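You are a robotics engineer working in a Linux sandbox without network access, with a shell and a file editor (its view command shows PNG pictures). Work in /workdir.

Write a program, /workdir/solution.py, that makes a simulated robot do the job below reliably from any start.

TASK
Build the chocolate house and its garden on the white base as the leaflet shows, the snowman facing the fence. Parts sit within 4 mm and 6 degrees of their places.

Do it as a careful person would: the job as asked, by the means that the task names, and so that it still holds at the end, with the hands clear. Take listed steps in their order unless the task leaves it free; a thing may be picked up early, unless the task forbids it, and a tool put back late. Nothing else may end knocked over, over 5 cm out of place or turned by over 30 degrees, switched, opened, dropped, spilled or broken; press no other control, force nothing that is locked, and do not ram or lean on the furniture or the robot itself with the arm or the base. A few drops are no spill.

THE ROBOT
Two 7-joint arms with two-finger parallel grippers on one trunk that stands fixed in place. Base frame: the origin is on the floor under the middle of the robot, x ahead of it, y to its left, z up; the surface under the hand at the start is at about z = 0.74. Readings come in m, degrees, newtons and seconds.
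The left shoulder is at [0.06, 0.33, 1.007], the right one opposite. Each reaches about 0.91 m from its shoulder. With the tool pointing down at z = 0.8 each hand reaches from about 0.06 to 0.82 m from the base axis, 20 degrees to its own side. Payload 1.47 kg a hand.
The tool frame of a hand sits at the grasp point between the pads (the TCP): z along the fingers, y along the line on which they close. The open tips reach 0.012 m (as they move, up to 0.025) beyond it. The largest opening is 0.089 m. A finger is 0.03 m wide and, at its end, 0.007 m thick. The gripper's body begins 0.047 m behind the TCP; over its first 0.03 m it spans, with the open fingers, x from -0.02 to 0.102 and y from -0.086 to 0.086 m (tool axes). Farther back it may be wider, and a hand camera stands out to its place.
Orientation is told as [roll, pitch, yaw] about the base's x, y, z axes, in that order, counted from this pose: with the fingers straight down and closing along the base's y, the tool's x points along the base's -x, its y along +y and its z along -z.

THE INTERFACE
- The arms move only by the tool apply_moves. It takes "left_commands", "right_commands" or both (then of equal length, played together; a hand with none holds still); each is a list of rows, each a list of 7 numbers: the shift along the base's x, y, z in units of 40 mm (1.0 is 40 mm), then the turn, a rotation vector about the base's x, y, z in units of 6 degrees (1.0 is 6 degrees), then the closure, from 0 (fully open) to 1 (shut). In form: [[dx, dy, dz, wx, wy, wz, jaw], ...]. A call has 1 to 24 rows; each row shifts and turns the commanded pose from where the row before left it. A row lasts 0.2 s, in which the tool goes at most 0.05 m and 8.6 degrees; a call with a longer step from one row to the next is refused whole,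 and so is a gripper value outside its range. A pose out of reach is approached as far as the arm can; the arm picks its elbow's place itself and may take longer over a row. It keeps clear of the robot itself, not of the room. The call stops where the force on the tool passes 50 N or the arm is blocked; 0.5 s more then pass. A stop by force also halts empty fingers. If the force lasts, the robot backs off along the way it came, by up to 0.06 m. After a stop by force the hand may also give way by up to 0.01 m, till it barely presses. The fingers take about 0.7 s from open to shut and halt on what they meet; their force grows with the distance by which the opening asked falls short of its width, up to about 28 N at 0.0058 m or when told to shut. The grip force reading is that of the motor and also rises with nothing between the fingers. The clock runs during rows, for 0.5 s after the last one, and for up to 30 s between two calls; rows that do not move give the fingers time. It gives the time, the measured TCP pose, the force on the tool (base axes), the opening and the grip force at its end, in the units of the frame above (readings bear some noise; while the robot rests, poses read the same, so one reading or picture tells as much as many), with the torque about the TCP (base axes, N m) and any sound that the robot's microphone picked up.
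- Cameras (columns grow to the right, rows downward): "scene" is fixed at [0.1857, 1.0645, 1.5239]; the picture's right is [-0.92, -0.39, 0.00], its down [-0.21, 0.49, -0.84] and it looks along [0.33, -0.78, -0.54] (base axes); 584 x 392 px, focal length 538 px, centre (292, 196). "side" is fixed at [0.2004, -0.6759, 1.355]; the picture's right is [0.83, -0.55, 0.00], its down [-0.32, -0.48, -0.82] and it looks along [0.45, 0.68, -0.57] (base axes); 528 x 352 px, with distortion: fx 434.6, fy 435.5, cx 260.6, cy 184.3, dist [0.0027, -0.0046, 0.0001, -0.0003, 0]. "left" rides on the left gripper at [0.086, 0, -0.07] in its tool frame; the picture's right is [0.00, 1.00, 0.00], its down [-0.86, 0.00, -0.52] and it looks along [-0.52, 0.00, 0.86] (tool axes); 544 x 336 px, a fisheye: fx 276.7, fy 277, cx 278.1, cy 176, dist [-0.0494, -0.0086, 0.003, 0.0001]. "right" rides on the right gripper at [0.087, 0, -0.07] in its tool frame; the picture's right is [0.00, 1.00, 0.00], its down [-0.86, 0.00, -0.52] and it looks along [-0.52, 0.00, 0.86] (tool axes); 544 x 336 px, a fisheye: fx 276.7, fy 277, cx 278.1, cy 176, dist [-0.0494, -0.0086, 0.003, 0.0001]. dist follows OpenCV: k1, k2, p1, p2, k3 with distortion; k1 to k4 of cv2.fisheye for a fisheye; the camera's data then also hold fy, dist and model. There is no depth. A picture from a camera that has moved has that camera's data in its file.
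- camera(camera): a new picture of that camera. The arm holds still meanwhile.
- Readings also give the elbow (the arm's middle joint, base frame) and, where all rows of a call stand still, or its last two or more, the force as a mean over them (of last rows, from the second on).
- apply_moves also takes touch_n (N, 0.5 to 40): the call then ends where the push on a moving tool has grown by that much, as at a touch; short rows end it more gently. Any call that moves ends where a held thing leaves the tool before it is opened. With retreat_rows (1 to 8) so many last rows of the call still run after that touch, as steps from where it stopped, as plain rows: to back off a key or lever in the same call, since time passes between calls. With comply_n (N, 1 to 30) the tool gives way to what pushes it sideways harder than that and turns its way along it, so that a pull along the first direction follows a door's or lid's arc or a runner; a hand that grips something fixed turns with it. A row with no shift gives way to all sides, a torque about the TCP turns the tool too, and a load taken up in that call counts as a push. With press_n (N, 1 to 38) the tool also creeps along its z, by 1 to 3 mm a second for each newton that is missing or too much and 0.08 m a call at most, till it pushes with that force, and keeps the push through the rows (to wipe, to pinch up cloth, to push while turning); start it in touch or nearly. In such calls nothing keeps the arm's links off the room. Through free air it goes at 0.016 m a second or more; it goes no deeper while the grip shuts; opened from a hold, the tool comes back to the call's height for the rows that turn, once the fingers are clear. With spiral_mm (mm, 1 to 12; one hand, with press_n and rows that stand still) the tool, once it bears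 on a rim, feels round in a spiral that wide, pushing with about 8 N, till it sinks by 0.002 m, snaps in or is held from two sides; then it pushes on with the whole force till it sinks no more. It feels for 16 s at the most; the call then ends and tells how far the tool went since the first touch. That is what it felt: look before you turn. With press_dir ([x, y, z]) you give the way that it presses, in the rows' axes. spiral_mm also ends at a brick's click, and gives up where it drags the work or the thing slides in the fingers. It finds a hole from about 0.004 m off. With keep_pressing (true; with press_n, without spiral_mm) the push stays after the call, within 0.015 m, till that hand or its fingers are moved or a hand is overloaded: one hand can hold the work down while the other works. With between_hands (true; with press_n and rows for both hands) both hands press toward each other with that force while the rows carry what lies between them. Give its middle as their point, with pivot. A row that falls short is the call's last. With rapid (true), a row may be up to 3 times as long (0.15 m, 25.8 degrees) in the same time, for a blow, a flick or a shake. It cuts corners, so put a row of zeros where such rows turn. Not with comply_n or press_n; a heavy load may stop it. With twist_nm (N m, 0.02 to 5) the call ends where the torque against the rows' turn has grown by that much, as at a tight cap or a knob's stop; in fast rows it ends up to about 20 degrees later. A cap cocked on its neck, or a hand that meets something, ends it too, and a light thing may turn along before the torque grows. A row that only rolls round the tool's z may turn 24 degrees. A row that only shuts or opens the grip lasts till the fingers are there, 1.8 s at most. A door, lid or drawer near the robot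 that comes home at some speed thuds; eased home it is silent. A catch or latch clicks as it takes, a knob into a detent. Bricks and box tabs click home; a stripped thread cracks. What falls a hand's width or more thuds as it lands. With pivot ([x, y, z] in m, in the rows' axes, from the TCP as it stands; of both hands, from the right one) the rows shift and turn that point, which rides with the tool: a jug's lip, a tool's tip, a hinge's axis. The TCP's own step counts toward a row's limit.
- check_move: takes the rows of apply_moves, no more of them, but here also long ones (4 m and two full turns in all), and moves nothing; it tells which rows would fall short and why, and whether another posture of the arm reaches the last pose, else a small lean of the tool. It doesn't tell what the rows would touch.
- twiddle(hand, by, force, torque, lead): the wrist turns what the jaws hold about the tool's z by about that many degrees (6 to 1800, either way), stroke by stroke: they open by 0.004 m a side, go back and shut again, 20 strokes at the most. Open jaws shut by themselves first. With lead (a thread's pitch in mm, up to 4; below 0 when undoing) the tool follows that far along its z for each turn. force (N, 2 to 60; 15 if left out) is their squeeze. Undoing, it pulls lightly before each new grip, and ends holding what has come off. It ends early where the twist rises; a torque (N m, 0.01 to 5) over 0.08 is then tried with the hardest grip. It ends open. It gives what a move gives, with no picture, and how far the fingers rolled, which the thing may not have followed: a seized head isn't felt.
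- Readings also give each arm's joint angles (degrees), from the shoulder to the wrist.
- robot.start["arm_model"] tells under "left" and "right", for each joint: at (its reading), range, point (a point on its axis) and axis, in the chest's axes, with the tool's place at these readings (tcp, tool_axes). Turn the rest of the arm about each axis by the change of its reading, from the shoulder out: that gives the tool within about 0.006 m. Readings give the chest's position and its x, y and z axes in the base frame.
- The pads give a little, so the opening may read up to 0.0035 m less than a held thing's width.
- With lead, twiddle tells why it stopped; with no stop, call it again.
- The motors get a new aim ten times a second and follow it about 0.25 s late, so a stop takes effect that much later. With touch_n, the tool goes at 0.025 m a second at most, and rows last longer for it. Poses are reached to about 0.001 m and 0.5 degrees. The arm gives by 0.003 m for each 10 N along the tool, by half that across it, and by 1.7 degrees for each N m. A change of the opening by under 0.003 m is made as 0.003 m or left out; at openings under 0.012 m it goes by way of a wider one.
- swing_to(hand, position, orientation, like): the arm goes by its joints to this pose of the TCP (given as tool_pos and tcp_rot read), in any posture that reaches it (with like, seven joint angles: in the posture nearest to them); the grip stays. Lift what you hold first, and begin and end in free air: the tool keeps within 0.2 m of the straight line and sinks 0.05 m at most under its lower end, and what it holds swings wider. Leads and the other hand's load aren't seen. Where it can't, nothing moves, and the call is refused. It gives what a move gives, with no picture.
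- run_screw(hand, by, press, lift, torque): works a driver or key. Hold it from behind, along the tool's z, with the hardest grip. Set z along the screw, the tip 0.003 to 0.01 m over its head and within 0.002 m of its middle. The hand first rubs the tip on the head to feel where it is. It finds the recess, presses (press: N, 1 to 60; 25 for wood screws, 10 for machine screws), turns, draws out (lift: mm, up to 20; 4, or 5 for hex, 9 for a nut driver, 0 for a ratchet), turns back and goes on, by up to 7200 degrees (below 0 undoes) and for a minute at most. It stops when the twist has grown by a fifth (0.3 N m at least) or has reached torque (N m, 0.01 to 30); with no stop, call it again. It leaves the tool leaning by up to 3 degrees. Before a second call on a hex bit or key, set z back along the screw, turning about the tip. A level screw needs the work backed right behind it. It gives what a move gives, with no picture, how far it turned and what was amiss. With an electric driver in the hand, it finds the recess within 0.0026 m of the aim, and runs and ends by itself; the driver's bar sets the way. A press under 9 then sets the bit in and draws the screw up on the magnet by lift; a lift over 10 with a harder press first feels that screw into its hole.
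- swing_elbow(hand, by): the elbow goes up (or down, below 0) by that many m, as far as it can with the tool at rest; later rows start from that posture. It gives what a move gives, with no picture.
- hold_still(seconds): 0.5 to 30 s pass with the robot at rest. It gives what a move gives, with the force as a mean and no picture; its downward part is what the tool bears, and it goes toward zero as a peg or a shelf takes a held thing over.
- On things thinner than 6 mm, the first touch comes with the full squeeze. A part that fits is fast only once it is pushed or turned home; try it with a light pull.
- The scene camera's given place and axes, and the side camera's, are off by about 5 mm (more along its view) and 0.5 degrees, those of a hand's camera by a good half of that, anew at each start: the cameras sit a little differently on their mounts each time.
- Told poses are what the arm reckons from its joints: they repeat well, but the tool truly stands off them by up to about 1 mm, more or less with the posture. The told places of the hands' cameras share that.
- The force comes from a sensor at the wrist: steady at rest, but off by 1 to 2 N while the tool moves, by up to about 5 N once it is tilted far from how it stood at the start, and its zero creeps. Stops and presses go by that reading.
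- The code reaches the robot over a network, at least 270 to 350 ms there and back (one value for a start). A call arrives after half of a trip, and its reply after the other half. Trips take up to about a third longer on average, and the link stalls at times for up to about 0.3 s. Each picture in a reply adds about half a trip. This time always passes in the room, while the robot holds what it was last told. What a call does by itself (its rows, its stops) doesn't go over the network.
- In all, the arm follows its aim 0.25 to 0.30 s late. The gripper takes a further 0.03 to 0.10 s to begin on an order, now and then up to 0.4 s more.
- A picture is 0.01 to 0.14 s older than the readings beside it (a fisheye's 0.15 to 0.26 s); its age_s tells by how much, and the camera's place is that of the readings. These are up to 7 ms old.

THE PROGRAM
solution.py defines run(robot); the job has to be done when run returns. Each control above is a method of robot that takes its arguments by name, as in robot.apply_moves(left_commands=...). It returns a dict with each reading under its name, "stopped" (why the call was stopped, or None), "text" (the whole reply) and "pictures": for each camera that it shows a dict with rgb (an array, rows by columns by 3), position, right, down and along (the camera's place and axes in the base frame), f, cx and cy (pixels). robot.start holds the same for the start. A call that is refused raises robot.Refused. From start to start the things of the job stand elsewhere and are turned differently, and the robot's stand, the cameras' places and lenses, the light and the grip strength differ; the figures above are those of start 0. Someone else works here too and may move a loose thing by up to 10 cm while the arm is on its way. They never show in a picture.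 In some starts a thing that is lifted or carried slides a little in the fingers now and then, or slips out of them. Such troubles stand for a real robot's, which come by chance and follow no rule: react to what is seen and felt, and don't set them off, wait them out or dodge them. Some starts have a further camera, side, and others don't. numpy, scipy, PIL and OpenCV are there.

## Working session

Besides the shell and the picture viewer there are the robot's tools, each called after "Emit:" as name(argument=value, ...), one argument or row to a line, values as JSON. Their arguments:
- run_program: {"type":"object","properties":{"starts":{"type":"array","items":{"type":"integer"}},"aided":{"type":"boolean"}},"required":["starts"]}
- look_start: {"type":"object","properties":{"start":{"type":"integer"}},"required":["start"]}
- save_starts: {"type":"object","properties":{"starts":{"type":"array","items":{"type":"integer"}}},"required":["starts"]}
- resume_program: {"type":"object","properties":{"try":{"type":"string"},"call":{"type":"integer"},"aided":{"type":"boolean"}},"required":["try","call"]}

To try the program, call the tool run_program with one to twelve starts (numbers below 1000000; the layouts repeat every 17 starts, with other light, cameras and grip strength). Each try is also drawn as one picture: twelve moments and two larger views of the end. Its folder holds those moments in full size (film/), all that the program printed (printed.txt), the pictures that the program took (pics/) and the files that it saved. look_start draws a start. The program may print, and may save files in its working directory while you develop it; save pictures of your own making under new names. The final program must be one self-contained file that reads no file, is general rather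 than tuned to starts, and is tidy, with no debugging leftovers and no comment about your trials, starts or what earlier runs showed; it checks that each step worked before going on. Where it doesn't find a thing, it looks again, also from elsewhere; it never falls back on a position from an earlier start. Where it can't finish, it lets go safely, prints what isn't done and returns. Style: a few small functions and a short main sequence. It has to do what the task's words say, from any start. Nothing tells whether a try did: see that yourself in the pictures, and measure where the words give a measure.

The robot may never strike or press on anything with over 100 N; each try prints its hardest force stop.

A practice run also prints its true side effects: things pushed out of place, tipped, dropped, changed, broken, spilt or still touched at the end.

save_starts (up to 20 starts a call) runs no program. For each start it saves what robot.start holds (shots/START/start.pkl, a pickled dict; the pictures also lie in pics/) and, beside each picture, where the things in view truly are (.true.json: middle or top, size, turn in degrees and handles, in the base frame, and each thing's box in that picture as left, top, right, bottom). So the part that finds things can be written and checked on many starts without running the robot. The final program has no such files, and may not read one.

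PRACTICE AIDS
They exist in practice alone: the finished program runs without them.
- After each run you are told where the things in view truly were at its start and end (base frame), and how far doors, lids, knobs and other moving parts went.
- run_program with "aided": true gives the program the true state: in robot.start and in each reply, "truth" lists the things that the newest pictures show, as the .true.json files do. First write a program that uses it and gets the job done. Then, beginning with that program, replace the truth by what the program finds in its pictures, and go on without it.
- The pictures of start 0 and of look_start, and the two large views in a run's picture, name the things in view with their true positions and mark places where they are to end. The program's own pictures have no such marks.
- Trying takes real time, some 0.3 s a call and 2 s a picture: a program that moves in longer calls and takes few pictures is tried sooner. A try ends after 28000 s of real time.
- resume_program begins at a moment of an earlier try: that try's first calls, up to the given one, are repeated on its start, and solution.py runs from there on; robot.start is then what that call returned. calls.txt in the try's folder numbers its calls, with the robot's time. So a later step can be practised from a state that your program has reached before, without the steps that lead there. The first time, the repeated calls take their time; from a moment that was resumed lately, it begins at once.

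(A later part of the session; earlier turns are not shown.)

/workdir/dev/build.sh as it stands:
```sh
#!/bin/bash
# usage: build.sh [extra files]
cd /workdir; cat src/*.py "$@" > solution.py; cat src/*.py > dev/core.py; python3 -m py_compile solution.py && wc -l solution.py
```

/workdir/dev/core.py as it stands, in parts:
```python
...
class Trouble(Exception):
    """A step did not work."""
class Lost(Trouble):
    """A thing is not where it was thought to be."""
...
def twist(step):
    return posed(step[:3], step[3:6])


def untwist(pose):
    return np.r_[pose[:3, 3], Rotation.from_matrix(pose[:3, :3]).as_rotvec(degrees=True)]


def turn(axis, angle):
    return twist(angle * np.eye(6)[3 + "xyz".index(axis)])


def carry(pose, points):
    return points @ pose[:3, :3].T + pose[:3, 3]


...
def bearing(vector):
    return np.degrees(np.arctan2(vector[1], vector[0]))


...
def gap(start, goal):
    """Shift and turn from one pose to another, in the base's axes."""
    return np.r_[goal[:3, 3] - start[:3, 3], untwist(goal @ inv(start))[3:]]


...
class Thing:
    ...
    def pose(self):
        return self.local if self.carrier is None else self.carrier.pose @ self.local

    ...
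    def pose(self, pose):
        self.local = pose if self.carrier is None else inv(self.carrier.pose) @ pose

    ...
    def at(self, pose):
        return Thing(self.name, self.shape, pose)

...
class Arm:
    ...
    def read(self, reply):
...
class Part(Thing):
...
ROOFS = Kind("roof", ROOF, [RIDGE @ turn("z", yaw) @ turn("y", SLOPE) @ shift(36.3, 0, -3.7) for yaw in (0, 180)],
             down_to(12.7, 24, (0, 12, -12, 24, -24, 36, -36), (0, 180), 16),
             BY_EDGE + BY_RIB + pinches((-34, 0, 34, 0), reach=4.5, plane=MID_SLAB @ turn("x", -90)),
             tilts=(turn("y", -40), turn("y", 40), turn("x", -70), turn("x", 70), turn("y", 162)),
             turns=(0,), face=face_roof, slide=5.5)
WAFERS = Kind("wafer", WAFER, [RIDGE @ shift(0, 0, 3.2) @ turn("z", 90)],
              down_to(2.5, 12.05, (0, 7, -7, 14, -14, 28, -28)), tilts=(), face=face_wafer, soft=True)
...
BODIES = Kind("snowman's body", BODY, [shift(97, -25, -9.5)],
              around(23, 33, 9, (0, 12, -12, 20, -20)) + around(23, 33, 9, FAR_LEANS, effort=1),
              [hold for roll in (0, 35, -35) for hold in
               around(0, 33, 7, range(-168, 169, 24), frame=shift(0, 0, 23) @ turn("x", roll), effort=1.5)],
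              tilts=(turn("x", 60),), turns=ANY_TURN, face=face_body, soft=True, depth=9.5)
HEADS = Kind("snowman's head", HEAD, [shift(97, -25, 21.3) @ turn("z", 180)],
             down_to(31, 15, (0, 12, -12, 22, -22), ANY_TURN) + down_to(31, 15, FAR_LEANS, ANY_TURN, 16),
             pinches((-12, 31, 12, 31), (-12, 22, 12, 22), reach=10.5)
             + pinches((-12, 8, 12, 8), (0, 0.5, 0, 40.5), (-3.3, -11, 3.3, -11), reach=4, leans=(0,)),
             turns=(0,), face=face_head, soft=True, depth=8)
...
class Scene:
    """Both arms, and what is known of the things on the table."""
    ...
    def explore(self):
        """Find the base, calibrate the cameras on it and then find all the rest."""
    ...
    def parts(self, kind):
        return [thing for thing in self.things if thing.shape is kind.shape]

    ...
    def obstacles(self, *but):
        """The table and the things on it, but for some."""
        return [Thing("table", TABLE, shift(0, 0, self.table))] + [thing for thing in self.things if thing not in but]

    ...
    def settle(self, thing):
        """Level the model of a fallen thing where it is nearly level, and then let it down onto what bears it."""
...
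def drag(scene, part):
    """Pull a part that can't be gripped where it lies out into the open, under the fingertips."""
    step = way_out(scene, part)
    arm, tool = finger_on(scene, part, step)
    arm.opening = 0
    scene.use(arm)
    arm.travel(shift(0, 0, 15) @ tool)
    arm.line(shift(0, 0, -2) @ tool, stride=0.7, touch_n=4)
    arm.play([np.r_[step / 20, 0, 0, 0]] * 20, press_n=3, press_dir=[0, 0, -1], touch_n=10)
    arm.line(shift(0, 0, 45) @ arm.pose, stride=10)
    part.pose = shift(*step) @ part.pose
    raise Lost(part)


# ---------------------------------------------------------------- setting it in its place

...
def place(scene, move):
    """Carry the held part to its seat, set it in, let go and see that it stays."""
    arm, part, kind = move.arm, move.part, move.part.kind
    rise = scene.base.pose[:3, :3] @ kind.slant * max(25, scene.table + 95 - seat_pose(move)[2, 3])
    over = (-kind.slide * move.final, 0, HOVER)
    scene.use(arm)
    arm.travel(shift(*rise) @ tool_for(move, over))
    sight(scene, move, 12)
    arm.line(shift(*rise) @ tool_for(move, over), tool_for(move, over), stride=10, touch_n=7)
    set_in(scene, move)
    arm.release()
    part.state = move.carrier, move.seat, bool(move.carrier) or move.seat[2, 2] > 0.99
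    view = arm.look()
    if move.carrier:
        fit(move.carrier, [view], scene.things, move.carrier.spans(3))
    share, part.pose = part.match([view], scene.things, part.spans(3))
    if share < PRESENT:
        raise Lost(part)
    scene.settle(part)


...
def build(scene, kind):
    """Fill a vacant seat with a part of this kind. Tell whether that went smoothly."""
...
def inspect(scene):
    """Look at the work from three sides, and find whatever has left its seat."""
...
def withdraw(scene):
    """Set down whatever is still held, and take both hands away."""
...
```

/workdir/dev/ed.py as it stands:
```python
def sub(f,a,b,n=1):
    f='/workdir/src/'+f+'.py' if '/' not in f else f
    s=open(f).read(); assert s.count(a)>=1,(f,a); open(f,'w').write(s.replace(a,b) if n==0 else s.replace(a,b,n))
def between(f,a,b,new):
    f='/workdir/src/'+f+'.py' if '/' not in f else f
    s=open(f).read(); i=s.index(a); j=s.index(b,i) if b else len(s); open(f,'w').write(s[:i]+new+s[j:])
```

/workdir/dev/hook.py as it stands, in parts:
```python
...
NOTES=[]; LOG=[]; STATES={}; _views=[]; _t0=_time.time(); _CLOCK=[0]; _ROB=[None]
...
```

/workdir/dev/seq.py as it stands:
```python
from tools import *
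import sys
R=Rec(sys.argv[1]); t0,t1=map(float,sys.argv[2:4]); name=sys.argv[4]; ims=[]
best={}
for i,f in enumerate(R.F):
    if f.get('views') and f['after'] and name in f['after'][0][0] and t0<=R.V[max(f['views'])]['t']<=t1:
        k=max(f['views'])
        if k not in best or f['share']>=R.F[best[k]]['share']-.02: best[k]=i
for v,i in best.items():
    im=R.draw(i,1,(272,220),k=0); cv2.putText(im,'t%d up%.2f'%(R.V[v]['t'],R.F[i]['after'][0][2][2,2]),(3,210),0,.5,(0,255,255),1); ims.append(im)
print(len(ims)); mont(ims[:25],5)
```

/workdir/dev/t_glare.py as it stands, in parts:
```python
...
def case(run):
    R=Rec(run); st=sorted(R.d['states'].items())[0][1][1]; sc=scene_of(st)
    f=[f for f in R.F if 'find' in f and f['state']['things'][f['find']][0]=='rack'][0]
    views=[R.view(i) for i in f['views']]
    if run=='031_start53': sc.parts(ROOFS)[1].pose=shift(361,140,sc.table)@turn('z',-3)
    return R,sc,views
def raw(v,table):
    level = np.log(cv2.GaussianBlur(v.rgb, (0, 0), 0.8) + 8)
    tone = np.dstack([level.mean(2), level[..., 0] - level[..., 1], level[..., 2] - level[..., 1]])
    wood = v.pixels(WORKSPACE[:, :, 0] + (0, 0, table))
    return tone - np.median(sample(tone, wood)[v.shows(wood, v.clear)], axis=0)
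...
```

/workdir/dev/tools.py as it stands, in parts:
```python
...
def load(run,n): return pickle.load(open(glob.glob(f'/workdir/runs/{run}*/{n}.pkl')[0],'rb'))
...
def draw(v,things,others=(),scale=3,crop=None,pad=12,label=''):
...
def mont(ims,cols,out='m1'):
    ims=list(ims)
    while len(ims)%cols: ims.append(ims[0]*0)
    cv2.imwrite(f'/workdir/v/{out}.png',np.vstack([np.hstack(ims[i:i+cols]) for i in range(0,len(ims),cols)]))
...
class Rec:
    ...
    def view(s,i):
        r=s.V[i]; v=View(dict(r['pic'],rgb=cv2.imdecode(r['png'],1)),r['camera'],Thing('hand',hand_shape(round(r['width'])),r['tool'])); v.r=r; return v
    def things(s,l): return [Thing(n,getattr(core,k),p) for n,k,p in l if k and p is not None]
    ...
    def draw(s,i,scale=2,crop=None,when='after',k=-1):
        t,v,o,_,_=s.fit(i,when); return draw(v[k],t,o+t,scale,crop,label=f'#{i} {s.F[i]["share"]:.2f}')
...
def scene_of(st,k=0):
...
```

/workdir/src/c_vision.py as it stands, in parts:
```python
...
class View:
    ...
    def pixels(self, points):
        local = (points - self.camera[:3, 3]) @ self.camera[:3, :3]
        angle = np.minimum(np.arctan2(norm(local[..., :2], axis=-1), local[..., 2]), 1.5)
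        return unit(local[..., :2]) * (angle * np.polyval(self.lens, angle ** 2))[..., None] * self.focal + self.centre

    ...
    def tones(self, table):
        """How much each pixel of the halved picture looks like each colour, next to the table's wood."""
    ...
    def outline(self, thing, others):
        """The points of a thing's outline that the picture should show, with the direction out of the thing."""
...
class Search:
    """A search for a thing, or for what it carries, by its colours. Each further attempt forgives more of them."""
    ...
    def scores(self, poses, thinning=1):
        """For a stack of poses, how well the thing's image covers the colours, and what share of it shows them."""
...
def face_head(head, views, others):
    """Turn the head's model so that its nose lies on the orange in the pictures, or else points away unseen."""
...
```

```bash
cd /workdir; cat > dev/t_end3.py <<'EOF'
from tools import *
ims=[]
for run in sorted(x.split('/')[-2] for r in ('022','025','031') for x in glob.glob(f'/workdir/runs/{r}_*/rec.pkl')):
    R=Rec(run); log=open(R.dir+'/log.txt').read().split('\n')
    k=[i for i,l in enumerate(log) if "DONE snowman's head" in l]
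    if not k: continue
    n=int([l for l in log[:k[0]] if "fit#" in l and 'head' in l][-1].split('#')[1].split()[0]); f=R.F[n]
    others=R.things(f['others']); base=[t for t in others if t.name=='base'][0]; h=R.things(f['after'])[0]; v=R.view(f['views'][0])
    g=h.at(h.pose); seen=face_head(g,[v],others)
    print(run,untwist(inv(base.pose@HEADS.seats[0])@g.pose)[[0,1,5]].round(1),seen,'cam at %.0f'%(bearing(carry(inv(h.pose),v.camera[:3,3]))-90),'%.2f'%f['share'])
EOF
dev/py dev/t_end3.py; cat dev/x_head.py; grep -l _restore dev/*.py
```

```text
022_start25 [-0.3 -0.1  0. ] True cam at -256 0.78
022_start26 [-0.4 -0.   1. ] True cam at 61 0.62
022_start27 [0.2 0.6 0. ] True cam at 59 0.78
022_start28 [-0.1  0.3 -1. ] True cam at -258 0.82
022_start29 [-0.4 -0.2 -0. ] True cam at -256 0.72
022_start31 [ -0.1  -0.6 -25. ] False cam at -225 0.85
022_start32 [ 0.7  0.4 -1. ] True cam at 72 0.77
022_start33 [-0.1  0.   0. ] True cam at -269 0.83
022_start34 [-0.2  0.2  0. ] True cam at -269 0.75
022_start35 [ 0.3 -1.  -1. ] True cam at 75 0.77
022_start36 [-0.1  0.2  1. ] True cam at 88 0.72
025_start37 [ 0.1 -0.1  1. ] True cam at 31 0.81
025_start38 [-0.3  1.1 -0. ] True cam at 29 0.83
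025_start39 [-0.2  0.3 -0. ] True cam at 89 0.75
025_start40 [-0.4  0.2  0. ] True cam at 77 0.84
025_start42 [-0.6 -0.4 -0. ] True cam at -255 0.82
025_start44 [-0.2  0.4  0. ] True cam at 56 0.84
025_start45 [-0.2 -0.  -0. ] True cam at -256 0.88
025_start46 [-0.5 -0.1  0. ] True cam at -255 0.80
031_start49 [ 0.7  0.3 -0. ] True cam at -267 0.76
031_start50 [ 0.6  0.2 -1. ] True cam at -269 0.83
031_start51 [-0.2 -0.2  1. ] True cam at 89 0.80
031_start52 [-0.   0.1 -0. ] True cam at 74 0.78
031_start54 [-0.6 -0.1 -0. ] True cam at 31 0.83
031_start55 [-0.5  0.7 -0. ] True cam at 32 0.85
031_start56 [ 0.2 -0.5 -0. ] True cam at 89 0.73
031_start57 [-0.  -0.6 -0. ] True cam at 72 0.71
031_start58 [-0.4  0.3 -0. ] True cam at 88 0.72
031_start59 [-0.3 -0.5 -0. ] True cam at -256 0.82
031_start60 [0.7 0.4 1. ] True cam at -3 0.89


def experiment(R):
    sc=Scene(R); sc.explore(); dbg('leaflet',untwist(next(t for t in sc.things if t.shape is TENT).pose))
    try:
        for k in (BODIES,HEADS): build(sc,k)
        inspect(sc)
    except Trouble as e: print('FAIL',e)
    withdraw(sc)
_p=plan
def plan(*a):
    if _CLOCK[0]>900: raise Trouble('out of time')
    return _p(*a)
dev/hook.py
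```

```bash
cd /workdir; cat > dev/t_end4.py <<'EOF'
from tools import *
res=collections.Counter()
for run in sorted(x.split('/')[-2] for r in ('022','025','031') for x in glob.glob(f'/workdir/runs/{r}_*/rec.pkl')):
    R=Rec(run); log=open(R.dir+'/log.txt').read().split('\n')
    for name,kind in (('roof',ROOFS),('wafer',WAFERS)):
      for k in [i for i,l in enumerate(log) if "DONE "+name in l]:
        n=int([l for l in log[:k] if "fit#" in l and name in l][-1].split('#')[1].split()[0]); f=R.F[n]
        others=R.things(f['others']); h=R.things(f['after'])[0]; v=R.view(f['views'][0])
        g=Part(kind,h.pose); seen=kind.face(g,[v],others+[g]); d=norm(gap(h.pose,g.pose)); res[name,bool(d>.5)]+=1
        if d>.5: print(run,name,gap(h.pose,g.pose),seen)
print(res)
EOF
dev/py dev/t_end4.py
```

```text
Counter({('roof', False): 66, ('wafer', False): 32})
```

```bash
cd /workdir; cat > /tmp/e.py <<'EOF'
from ed import *
sub('h_job','''        raise Lost(part)
    scene.settle(part)
''','''        raise Lost(part)
    kind.face(part, [view], scene.things)
    scene.settle(part)
''')
sub('h_job','set it in, let go and see that it stays."""','set it in, let go and see that it stays and which way it faces."""')
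EOF
dev/py /tmp/e.py
cat > dev/x_nose.py <<'EOF'


def experiment(R):
    sc=Scene(R); sc.explore(); G=globals(); pick0=G['pick']; left=[1]
    print([untwist(p.pose)[[0,1,5]].round() for p in sc.parts(ROOFS)])
    err=(12,-40,170,-9)[int(abs(R.start['left_tool_pos'][0]*1e4))%4]
    def pick(s,m):
        pick0(s,m)
        if m.part.kind is HEADS and m.final and left:
            left.pop(); m.part.pose=m.part.pose@turn('z',err if abs(err)<90 else 60); NOTES.append('TWIST%d'%err)
    G['pick']=pick
    try:
        for k in (BODIES,HEADS): build(sc,k)
        inspect(sc)
    except Trouble as e: print('FAIL',e)
    withdraw(sc)
_p=plan
def plan(*a):
    if _CLOCK[0]>900: raise Trouble('out of time')
    return _p(*a)
EOF
dev/build.sh dev/hook.py dev/x_nose.py
```

```text
1957 solution.py
```

Emit:
run_program(
  starts=[53,36,42,19],
)

```text
start 53: the program ran to its end; ended at 427 s after 187 calls; force stops 0; side effects: none; picture: runs/032_start53/film.png
truly, at the start (base frame, m): snow base middle [0.561, 0.106, 0.748], turned -90.0 degrees; gable wall middle [0.565, 0.372, 0.796], turned -100.0 degrees; gable wall middle [0.524, 0.379, 0.796], turned -100.0 degrees; side wall middle [0.482, 0.387, 0.776], turned -100.0 degrees; side wall middle [0.441, 0.394, 0.776], turned -100.0 degrees; door slab middle [0.4, 0.401, 0.774], turned -100.0 degrees; fir tree middle [0.567, -0.099, 0.79], turned -91.0 degrees; fir tree middle [0.564, -0.193, 0.79], turned -91.0 degrees; fence panel middle [0.523, -0.098, 0.766], turned -91.0 degrees; fence panel middle [0.52, -0.192, 0.766], turned -91.0 degrees; roof slab middle [0.716, 0.026, 0.755], turned 179.0 degrees; candy stick middle [0.471, -0.072, 0.776], turned -91.0 degrees; roof slab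 middle [0.361, 0.14, 0.755], turned -3.0 degrees; candy stick middle [0.47, -0.118, 0.776], turned -91.0 degrees; wafer roll middle [0.411, -0.142, 0.762], turned -1.0 degrees; snowman body middle [0.686, -0.138, 0.759], turned -59.0 degrees
truly, at the end (base frame, m): snow base middle [0.561, 0.106, 0.748], turned -90.0 degrees; gable wall middle [0.565, 0.372, 0.796], turned -100.0 degrees; gable wall middle [0.524, 0.379, 0.796], turned -100.0 degrees; side wall middle [0.482, 0.387, 0.776], turned -100.0 degrees; side wall middle [0.441, 0.394, 0.776], turned -100.0 degrees; door slab middle [0.4, 0.401, 0.774], turned -100.0 degrees; fir tree middle [0.567, -0.099, 0.79], turned -91.0 degrees; fir tree middle [0.564, -0.193, 0.79], turned -91.0 degrees; fence panel middle [0.523, -0.098, 0.766], turned -91.0 degrees; fence panel middle [0.52, -0.192, 0.766], turned -91.0 degrees; roof slab middle [0.716, 0.026, 0.755], turned 179.0 degrees; candy stick middle [0.471, -0.072, 0.776], turned -91.0 degrees; roof slab middle [0.361, 0.14, 0.755], turned -3.0 degrees; candy stick middle [0.47, -0.118, 0.776], turned -91.0 degrees; wafer roll middle [0.411, -0.142, 0.762], turned -1.0 degrees; snowman body middle [0.535, 0.009, 0.766], turned -121.0 degrees
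[array([715.,  26., 179.]), array([361., 140.,  -3.])]
bodyR1 TWIST12 headR1 headL1 o
calls 187 pics 49 sim 427 real 695 cpu 55

start 36: the program ran to its end; ended at 418 s after 184 calls; force stops 0; side effects: none; picture: runs/032_start36/film.png
truly, at the start (base frame, m): snow base middle [0.561, 0.106, 0.748], turned -90.0 degrees; gable wall middle [0.565, 0.372, 0.796], turned -100.0 degrees; gable wall middle [0.524, 0.379, 0.796], turned -100.0 degrees; side wall middle [0.482, 0.387, 0.776], turned -100.0 degrees; side wall middle [0.441, 0.394, 0.776], turned -100.0 degrees; door slab middle [0.4, 0.401, 0.774], turned -100.0 degrees; fir tree middle [0.567, -0.099, 0.79], turned -91.0 degrees; fir tree middle [0.564, -0.193, 0.79], turned -91.0 degrees; fence panel middle [0.523, -0.098, 0.766], turned -91.0 degrees; fence panel middle [0.52, -0.192, 0.766], turned -91.0 degrees; roof slab middle [0.716, 0.026, 0.755], turned 179.0 degrees; candy stick middle [0.471, -0.072, 0.776], turned -91.0 degrees; roof slab middle [0.361, 0.14, 0.755], turned -3.0 degrees; candy stick middle [0.47, -0.118, 0.776], turned -91.0 degrees; wafer roll middle [0.411, -0.142, 0.762], turned -1.0 degrees; snowman body middle [0.686, -0.138, 0.759], turned -59.0 degrees
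truly, at the end (base frame, m): snow base middle [0.561, 0.106, 0.748], turned -90.0 degrees; gable wall middle [0.565, 0.372, 0.796], turned -100.0 degrees; gable wall middle [0.524, 0.379, 0.796], turned -100.0 degrees; side wall middle [0.482, 0.387, 0.776], turned -100.0 degrees; side wall middle [0.441, 0.394, 0.776], turned -100.0 degrees; door slab middle [0.4, 0.401, 0.774], turned -100.0 degrees; fir tree middle [0.567, -0.099, 0.79], turned -91.0 degrees; fir tree middle [0.564, -0.193, 0.79], turned -91.0 degrees; fence panel middle [0.523, -0.098, 0.766], turned -91.0 degrees; fence panel middle [0.52, -0.192, 0.766], turned -91.0 degrees; roof slab middle [0.716, 0.026, 0.755], turned 179.0 degrees; candy stick middle [0.471, -0.072, 0.776], turned -91.0 degrees; roof slab middle [0.361, 0.14, 0.755], turned -3.0 degrees; candy stick middle [0.47, -0.118, 0.776], turned -91.0 degrees; wafer roll middle [0.411, -0.142, 0.762], turned -1.0 degrees; snowman body middle [0.536, 0.008, 0.766], turned 142.0 degrees
[array([716.,  24., 179.]), array([361., 140.,  -4.])]
bodyR1 TWIST170 headR1 headL1 o
calls 184 pics 49 sim 418 real 696 cpu 57

start 42: the program ran to its end; ended at 595 s after 257 calls; force stops 0; side effects: none; picture: runs/032_start42/film.png
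truly, at the start (base frame, m): snow base middle [0.498, 0.077, 0.748], turned 6.0 degrees; gable wall middle [0.575, 0.283, 0.796], turned -100.0 degrees; gable wall middle [0.534, 0.29, 0.796], turned -100.0 degrees; side wall middle [0.492, 0.297, 0.776], turned -100.0 degrees; side wall middle [0.451, 0.304, 0.776], turned -100.0 degrees; door slab middle [0.41, 0.311, 0.774], turned -100.0 degrees; fir tree middle [0.705, -0.156, 0.79], turned -92.0 degrees; fir tree middle [0.703, -0.25, 0.79], turned -92.0 degrees; fence panel middle [0.661, -0.155, 0.766], turned -92.0 degrees; fence panel middle [0.659, -0.249, 0.766], turned -92.0 degrees; roof slab middle [0.717, -0.017, 0.755], turned -180.0 degrees; candy stick middle [0.61, -0.128, 0.776], turned -92.0 degrees; roof slab middle [0.717, 0.136, 0.755], turned 177.0 degrees; candy stick middle [0.609, -0.174, 0.776], turned -92.0 degrees; wafer roll middle [0.55, -0.199, 0.762], turned -2.0 degrees; snowman body middle [0.561, -0.353, 0.759], turned 1.0 degrees
truly, at the end (base frame, m): snow base middle [0.498, 0.077, 0.748], turned 6.0 degrees; gable wall middle [0.575, 0.283, 0.796], turned -100.0 degrees; gable wall middle [0.534, 0.29, 0.796], turned -100.0 degrees; side wall middle [0.492, 0.297, 0.776], turned -100.0 degrees; side wall middle [0.451, 0.304, 0.776], turned -100.0 degrees; door slab middle [0.41, 0.311, 0.774], turned -100.0 degrees; fir tree middle [0.705, -0.156, 0.79], turned -92.0 degrees; fir tree middle [0.703, -0.25, 0.79], turned -92.0 degrees; fence panel middle [0.661, -0.155, 0.766], turned -92.0 degrees; fence panel middle [0.659, -0.249, 0.766], turned -92.0 degrees; roof slab middle [0.717, -0.017, 0.755], turned -180.0 degrees; candy stick middle [0.61, -0.128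, 0.776], turned -92.0 degrees; roof slab middle [0.717, 0.136, 0.755], turned 177.0 degrees; candy stick middle [0.609, -0.174, 0.776], turned -92.0 degrees; wafer roll middle [0.55, -0.199, 0.762], turned -2.0 degrees; snowman body middle [0.598, 0.063, 0.766], turned 3.0 degrees
[array([718., 137., 177.]), array([ 717.,  -16., -179.])]
o bodyR1 <397 check_hold: snowman's head lost> o TWIST-40 headR1 headL1 o
calls 257 pics 69 sim 595 real 917 cpu 74

start 19: the program ran to its end; ended at 917 s after 379 calls; force stops 0; side effects: none; picture: runs/032_start19/film.png
truly, at the start (base frame, m): snow base middle [0.561, 0.105, 0.748], turned -90.0 degrees; gable wall middle [0.565, 0.372, 0.796], turned -100.0 degrees; gable wall middle [0.524, 0.379, 0.796], turned -100.0 degrees; side wall middle [0.483, 0.386, 0.776], turned -100.0 degrees; side wall middle [0.441, 0.394, 0.776], turned -100.0 degrees; door slab middle [0.4, 0.401, 0.774], turned -100.0 degrees; fir tree middle [0.567, -0.099, 0.79], turned -91.0 degrees; fir tree middle [0.564, -0.193, 0.79], turned -91.0 degrees; fence panel middle [0.523, -0.098, 0.766], turned -91.0 degrees; fence panel middle [0.52, -0.192, 0.766], turned -91.0 degrees; roof slab middle [0.716, 0.026, 0.755], turned 179.0 degrees; candy stick middle [0.471, -0.072, 0.776], turned -91.0 degrees; roof slab middle [0.361, 0.14, 0.755], turned -3.0 degrees; candy stick middle [0.47, -0.118, 0.776], turned -91.0 degrees; wafer roll middle [0.411, -0.142, 0.762], turned -1.0 degrees; snowman body middle [0.686, -0.138, 0.759], turned -59.0 degrees
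truly, at the end (base frame, m): snow base middle [0.561, 0.105, 0.748], turned -90.0 degrees; gable wall middle [0.565, 0.372, 0.796], turned -100.0 degrees; gable wall middle [0.524, 0.379, 0.796], turned -100.0 degrees; side wall middle [0.483, 0.386, 0.776], turned -100.0 degrees; side wall middle [0.441, 0.394, 0.776], turned -100.0 degrees; door slab middle [0.4, 0.401, 0.774], turned -100.0 degrees; fir tree middle [0.567, -0.099, 0.79], turned -91.0 degrees; fir tree middle [0.564, -0.193, 0.79], turned -91.0 degrees; fence panel middle [0.523, -0.098, 0.766], turned -91.0 degrees; fence panel middle [0.52, -0.192, 0.766], turned -91.0 degrees; roof slab middle [0.716, 0.026, 0.755], turned 179.0 degrees; candy stick middle [0.471, -0.072, 0.776], turned -91.0 degrees; roof slab middle [0.361, 0.14, 0.755], turned -3.0 degrees; candy stick middle [0.47, -0.118, 0.776], turned -91.0 degrees; wafer roll middle [0.411, -0.142, 0.762], turned -1.0 degrees; snowman body middle [0.536, 0.009, 0.766], turned 126.0 degrees
[array([716.,  27., 179.]), array([360., 140.,  -3.])]
FAIL out of time
bodyR1 <269 approach: snowman's head lost> o o o o o _headR1 <820 check_hold: snowman's head lost> o <883 check_hold: snowman's head lost> o <906 build: of time>
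calls 379 pics 109 sim 916 real 1365 cpu 186
```

```bash
cd /workdir; dev/lg 032_start19 150 920 | grep -v "find " | head -70; echo ------; dev/lg 032_start42 330 480 | head -30; dev/py dev/seq.py 032_start19 160 920 head
```

```text
159 found rack [482.79 387.55 755.88 -0. -0. -100.21] upright 5.6s truth None
159 found tray [488.73 -143.83 755.88 -0. -0. -91.27] upright 5.7s truth None
159 found roof [715.71 27.04 739.88 0. 0. 179.33] upright 6.1s truth None
159 found roof [359.97 140.25 739.88 0. 0. -3.03] upright 7.1s truth None
159 found snowman's body [686.62 -137.8 739.88 -0. -0. -124.86] upright 5.5s truth None
159 found snowman's head [417.99 9.56 739.88 0. 0. -33.26] upright 5.0s truth None
159 BUILD snowman's body after call 80
159 plan snowman's body right cost 0.31 hold 0 final 0.6s
208 approach True truth None
215 grips True 33.6 mm 1.4 N
219 truth-held None w 33.6 sq 1.7
219 plan snowman's body right cost 0.25 hold 0 final held 0.6s
229 truth-held None w 33.6 sq 1.9
235 truth-held None w 33.6 sq 1.8
237 aimed [-0.24 0.39 32.32 0.28 -0.21 0.32]
244 truth-held None w 33.6 sq 1.7
244 lowered True [-0.13 0.32 0.27 0.31 -0.09 0.34] [0.5 0. 0.6]
244 set [-0.13 0.32 0.27 0.31 -0.09 0.34]
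248 placed [-0.21 0.14 -0. 0. 0. 0.] truth None
248 DONE snowman's body
248 BUILD snowman's head after call 109
248 plan snowman's head right cost 0.02 hold 55 final 0.2s
270 TROUBLE in approach the snowman's head is not where it was
270 look round [417.65 10.05 760.36]
304 look round [527.76 22.4 796.21]
441 look round [546.18 -538.01 752.38]
478 look round [452.08 -543.83 752.38]
635 look round [306.17 33.55 752.38]
677 found snowman's head [326.83 29.1 752.38 62.81 -78.51 -78.51] FALLEN 97.5s truth None
677 plan snowman's head right cost 12.77 hold 209 rest lying 8.0s
726 approach True truth None
733 grips True 7.1 mm 19.6 N
737 truth-held None w 7.1 sq 19.7
737 plan snowman's head right cost 11.88 hold 209 rest lying held 9.3s
758 truth-held None w 7.1 sq 19.5
764 truth-held None w 7.1 sq 19.3
766 aimed [0.18 0. 32.11 -0.09 0.02 -0.05]
773 truth-held None w 7.1 sq 19.6
773 lowered True [-0.38 0.31 -0.28 -0.09 0.05 -0.03] [0.1 -0.1 -0.5]
773 set [-0.38 0.31 -0.28 -0.09 0.05 -0.03]
777 placed [-1.52 -0.57 0. 0. -0. -0.68] truth None
777 plan snowman's head right cost 5.34 hold 180 rest table 5.3s
805 approach True truth None
812 grips True 24.4 mm 0.1 N
820 TROUBLE in check_hold the snowman's head is not where it was
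820 look round [659.03 -139.17 866.36]
841 found snowman's head [657.84 -119.51 752.38 90. -0.06 -0.06] FALLEN 3.5s truth None
841 plan snowman's head right cost 5.36 hold 174 rest table 4.8s
869 approach True truth None
875 grips True 24.4 mm 0.0 N
883 TROUBLE in check_hold the snowman's head is not where it was
883 look round [658.39 -140.16 866.68]
906 found snowman's head [657.86 -119.55 752.38 90. 0.31 0.31] FALLEN 4.3s truth None
906 TROUBLE in build out of time
------
335 truth-held None w 33.5 sq 1.0
341 truth-held None w 33.5 sq 1.1
344 aimed [-0.54 0.61 32.29 -0.02 0.06 0.09]
351 truth-held None w 33.5 sq 0.9
351 lowered True [-0.01 0.45 -0.2 -0.03 0.06 0.09] [0.1 -0.4 -0.4]
351 set [-0.01 0.45 -0.2 -0.03 0.06 0.09]
355 placed [0.28 0.46 0. 0. 0. 0.] truth None
355 DONE snowman's body
355 BUILD snowman's head after call 146
355 plan snowman's head right cost 0.21 hold 67 final 0.4s
382 approach True truth None
388 grips True 15.6 mm 0.7 N
397 TROUBLE in check_hold the snowman's head is not where it was
397 look round [463.05 -249.81 875.83]
422 find snowman's head views [47, 48, 49]
422 found snowman's head [463.3 -249.5 739.97 0. 0. 46.64] upright 4.8s truth None
422 plan snowman's head right cost 0.23 hold 72 final 0.4s
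454 approach True truth None
461 grips True 16.0 mm 0.9 N
465 truth-held None w 16.0 sq 0.4
465 plan snowman's head right cost 0.21 hold 72 final held 0.2s
475 truth-held None w 16.0 sq 0.3
480 truth-held None w 16.0 sq 0.3
37
```

View /workdir/v/m1.png

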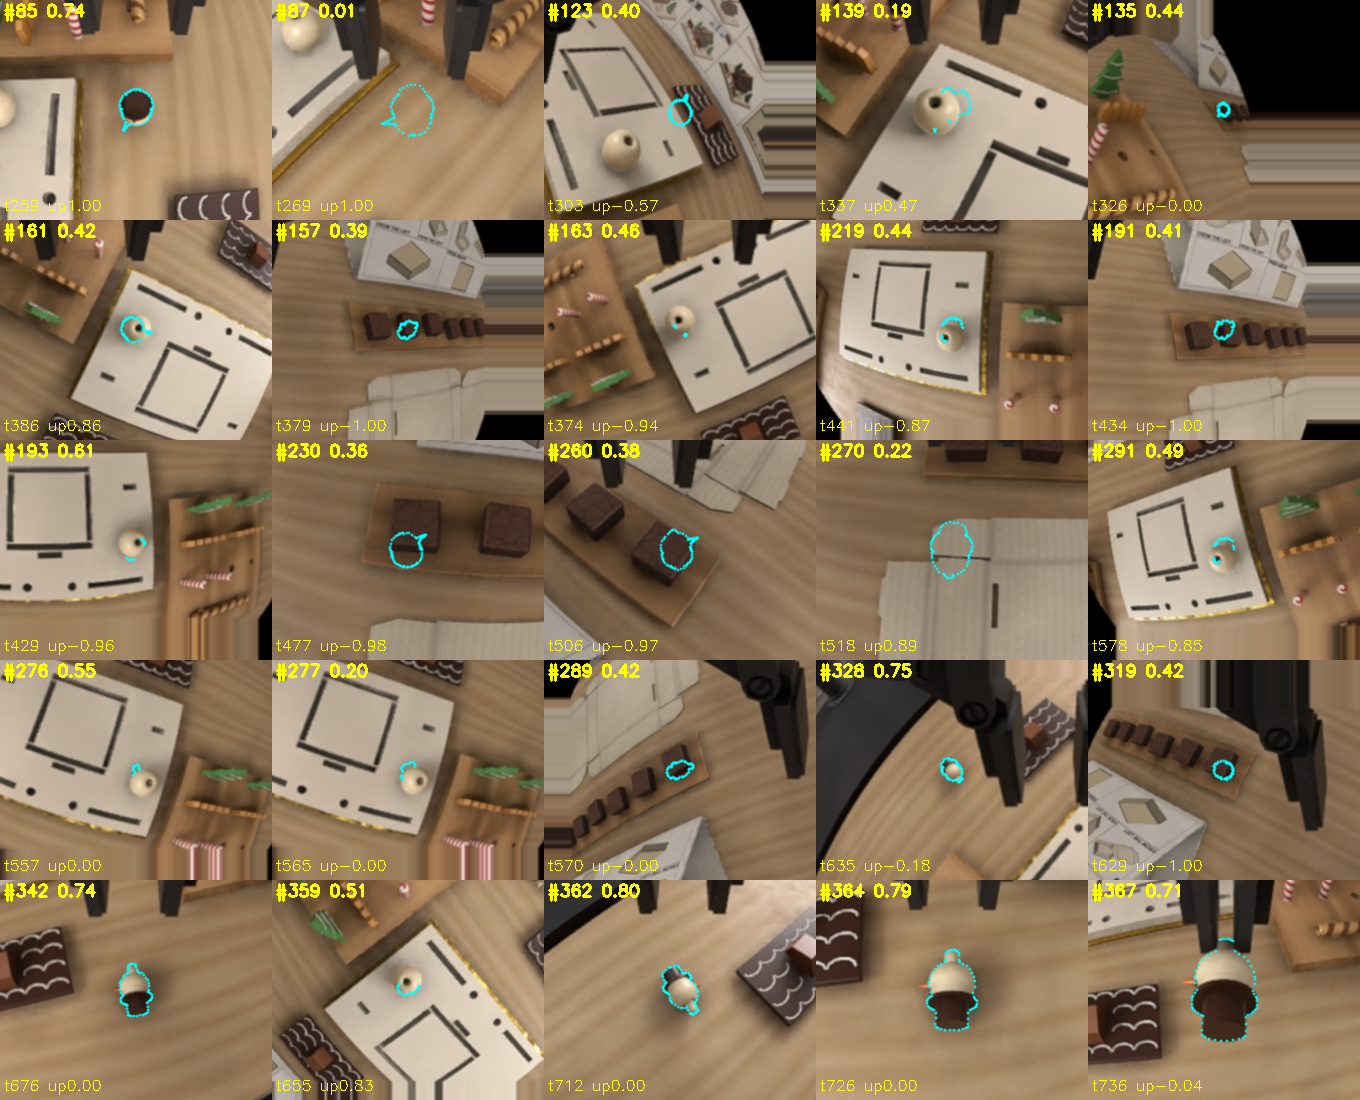

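View /workdir/runs/032_start19/film.png

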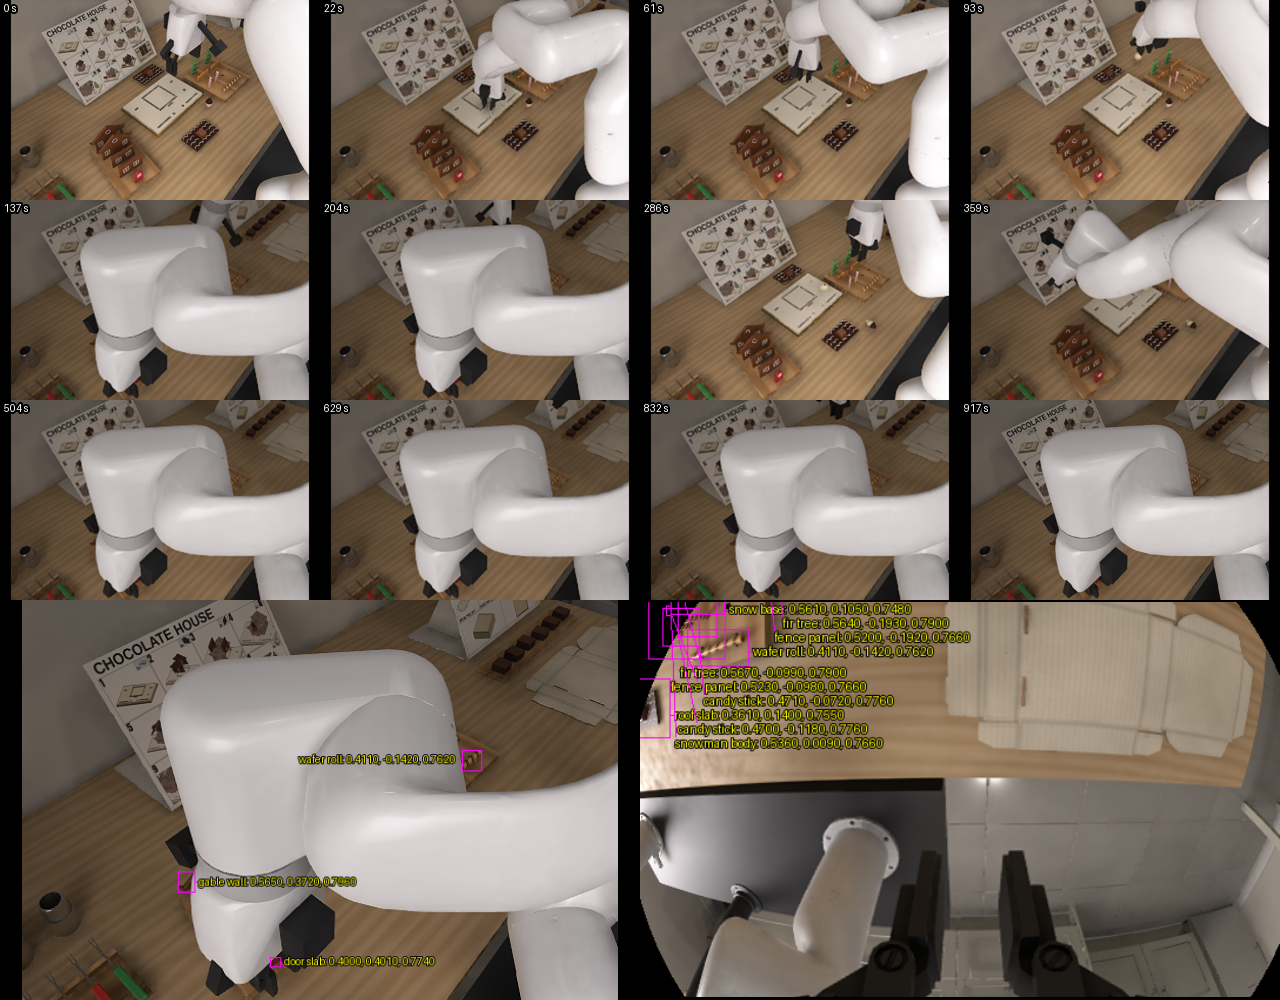

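```bash
cd /workdir; grep -h -B6 -A3 "grips .* 2[34]\.[0-9] mm [0-9]\.[0-9] N" runs/0{2,3}*/log.txt | grep -E "plan snow|grips|truth-held|TROUBLE" | sed -e 's/  */ /g' | cut -c1-110 | head -70
cat > dev/t_19.py <<'EOF'
from tools import *
R=Rec('032_start19'); f=[f for f in R.F if 'find' in f and R.V[f['views'][0]]['t']>265][0]; sc=scene_of(f['state']); th=sc.things[f['find']]
true=twist([326.83,29.1,752.38,62.81,-78.51,-78.51]); ims=[]; th.state=None,true,False
for i,r in enumerate(R.V):
    if 270<r['t']<640:
        v=R.view(i); n=len(v.outline(th,sc.things)[0])
        if n>10:
            S=Search(th,[th],[v],sc.obstacles(th),sc.table,0); s=S.scores(true[None])
            ims.append(draw(v,[th],sc.things,2,(200,200),label='t%d %.2f/%.2f'%(r['t'],s[0][0],s[1][0])))
for i,r in enumerate(R.V):
    if 800<r['t']<885 and r['tool'][2,3]<900: 
        v=R.view(i); ims.append(np.ascontiguousarray(cv2.resize(np.uint8(v.rgb[130:300,193:363,::-1]),(200,200))[::-1,::-1])); cv2.putText(ims[-1],'t%d'%r['t'],(3,16),0,.55,(0,255,255),2)
mont(ims,8)
EOF
dev/py dev/t_19.py
```

```text
560 plan snowman's head right cost 15.37 hold 139 rest lying 4.6s
600 grips True 24.1 mm 0.3 N
639 plan snowman's head right cost 5.48 hold 132 rest table 3.6s
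672 grips True 24.1 mm 0.0 N
704 plan snowman's head right cost 5.70 hold 126 rest table 3.8s
744 grips True 24.1 mm 0.9 N
558 plan snowman's head right cost 7.40 hold 132 rest table 3.7s
600 grips True 24.1 mm 1.2 N
998 plan snowman's head right cost 6.24 hold 132 rest table 6.3s
1049 grips True 24.5 mm 0.2 N
1086 plan snowman's head right cost 6.60 hold 134 rest table 6.2s
1134 grips True 24.0 mm 0.9 N
1139 truth-held None w 24.0 sq 1.5
1356 plan snowman's head right cost 13.76 hold 197 rest lying 5.1s
1400 grips True 24.0 mm 0.3 N
1404 truth-held None w 24.0 sq 0.8
1531 plan snowman's head right cost 5.36 hold 182 rest table 7.4s
1586 grips True 24.0 mm 0.4 N
1590 truth-held None w 24.0 sq 0.1
777 plan snowman's head right cost 5.34 hold 180 rest table 5.3s
812 grips True 24.4 mm 0.1 N
841 plan snowman's head right cost 5.36 hold 174 rest table 4.8s
875 grips True 24.4 mm 0.0 N
```

View /workdir/v/m1.png

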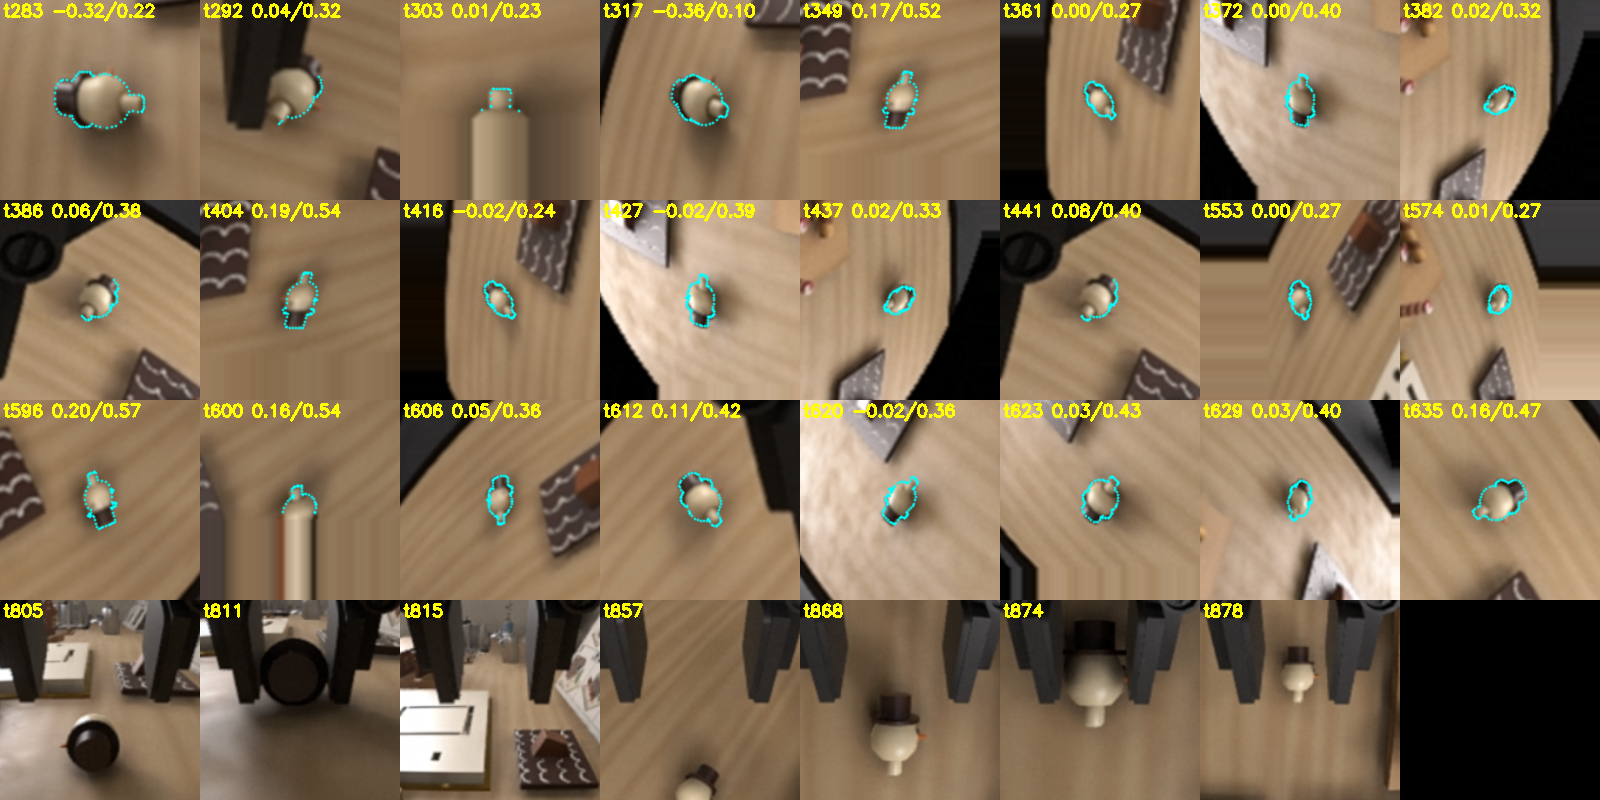

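```bash
cd /workdir; cat > dev/t_cream.py <<'EOF'
from t_glare import *
from scipy.optimize import minimize
D=pickle.load(open('/tmp/tones.pkl','rb')); A=np.r_[D['head'],D['body'][::2]]; B=D['wood']
def near(T): return (abs(T[:,0])<.8)&(abs(T[:,1])<.15)&(abs(T[:,2])<.18)
A,B=A[near(A)],B[near(B)]
def loss(w): return np.minimum(np.logaddexp(0,-(A@w[:3]+w[3])),5).mean()+2*np.minimum(np.logaddexp(0,B@w[:3]+w[3]),5).mean()
w=minimize(loss,[0,-80,-20,-2],method='Nelder-Mead',options=dict(maxiter=4000)).x; print(w,w/w[1])
for k in D: T=D[k][near(D[k])]; print(k,np.percentile(T@w[:3]/w[1],[5,25,50,75,95]).round(3)*100,((T@w[:3]+w[3])>0).mean())
ims=[]
def pair(v,table,p):
    T=raw(v,table); g=1/(1+np.exp(-(T@w[:3]+w[3]).clip(-9,9))); t=v.tones(table); up=lambda m:cv2.resize(m,(544,336))
    new=g*up(t['wood']+t['cream']); u=v.pixels(p)
    for im in (v.rgb[:,:,::-1],np.dstack([up(t['cream'])]*3)*255,np.dstack([new]*3)*255):
        ims.append(cv2.getRectSubPix(np.uint8(im.clip(0,255)),(200,150),tuple(map(float,u))))
R=Rec('032_start19')
for i,r in enumerate(R.V):
    if int(r['t']+.5) in (283,317,349,372,416,441): pair(R.view(i),739.9,np.array([306,33,752.]))
for run in ('025_start42','025_start48','022_start32','031_start59','022_start31','031_start52'):
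    R,sc,views=case(run); b=sc.parts(BODIES)[0]
    for v in sorted(views,key=lambda v:-len(v.outline(b,sc.things)[0])/norm(v.camera[:3,3]-b.middle)**2)[:2]: pair(v,sc.table,b.middle)
mont(ims,9)
EOF
dev/py dev/t_cream.py
```

```text
[  -8.91 -142.25  -42.89   -2.52] [0.06 1.   0.3  0.02]
head [-4.9 -3.6 -2.6 -1.2  2.2] 0.6577165538174177
roof [-3.9 -1.4  0.6  2.9  6.9] 0.21701765812708063
white [-8.6 -5.6 -4.6 -4.  -3.2] 0.9995270615387526
wood [-2.  -0.6  0.1  0.8  1.9] 0.0623859299817488
body [-5.4 -4.1 -3.3 -2.4 -0.8] 0.8594530438652885
glare [-2.8  0.1  2.9  7.3 12.2] 0.09540889526542325
```

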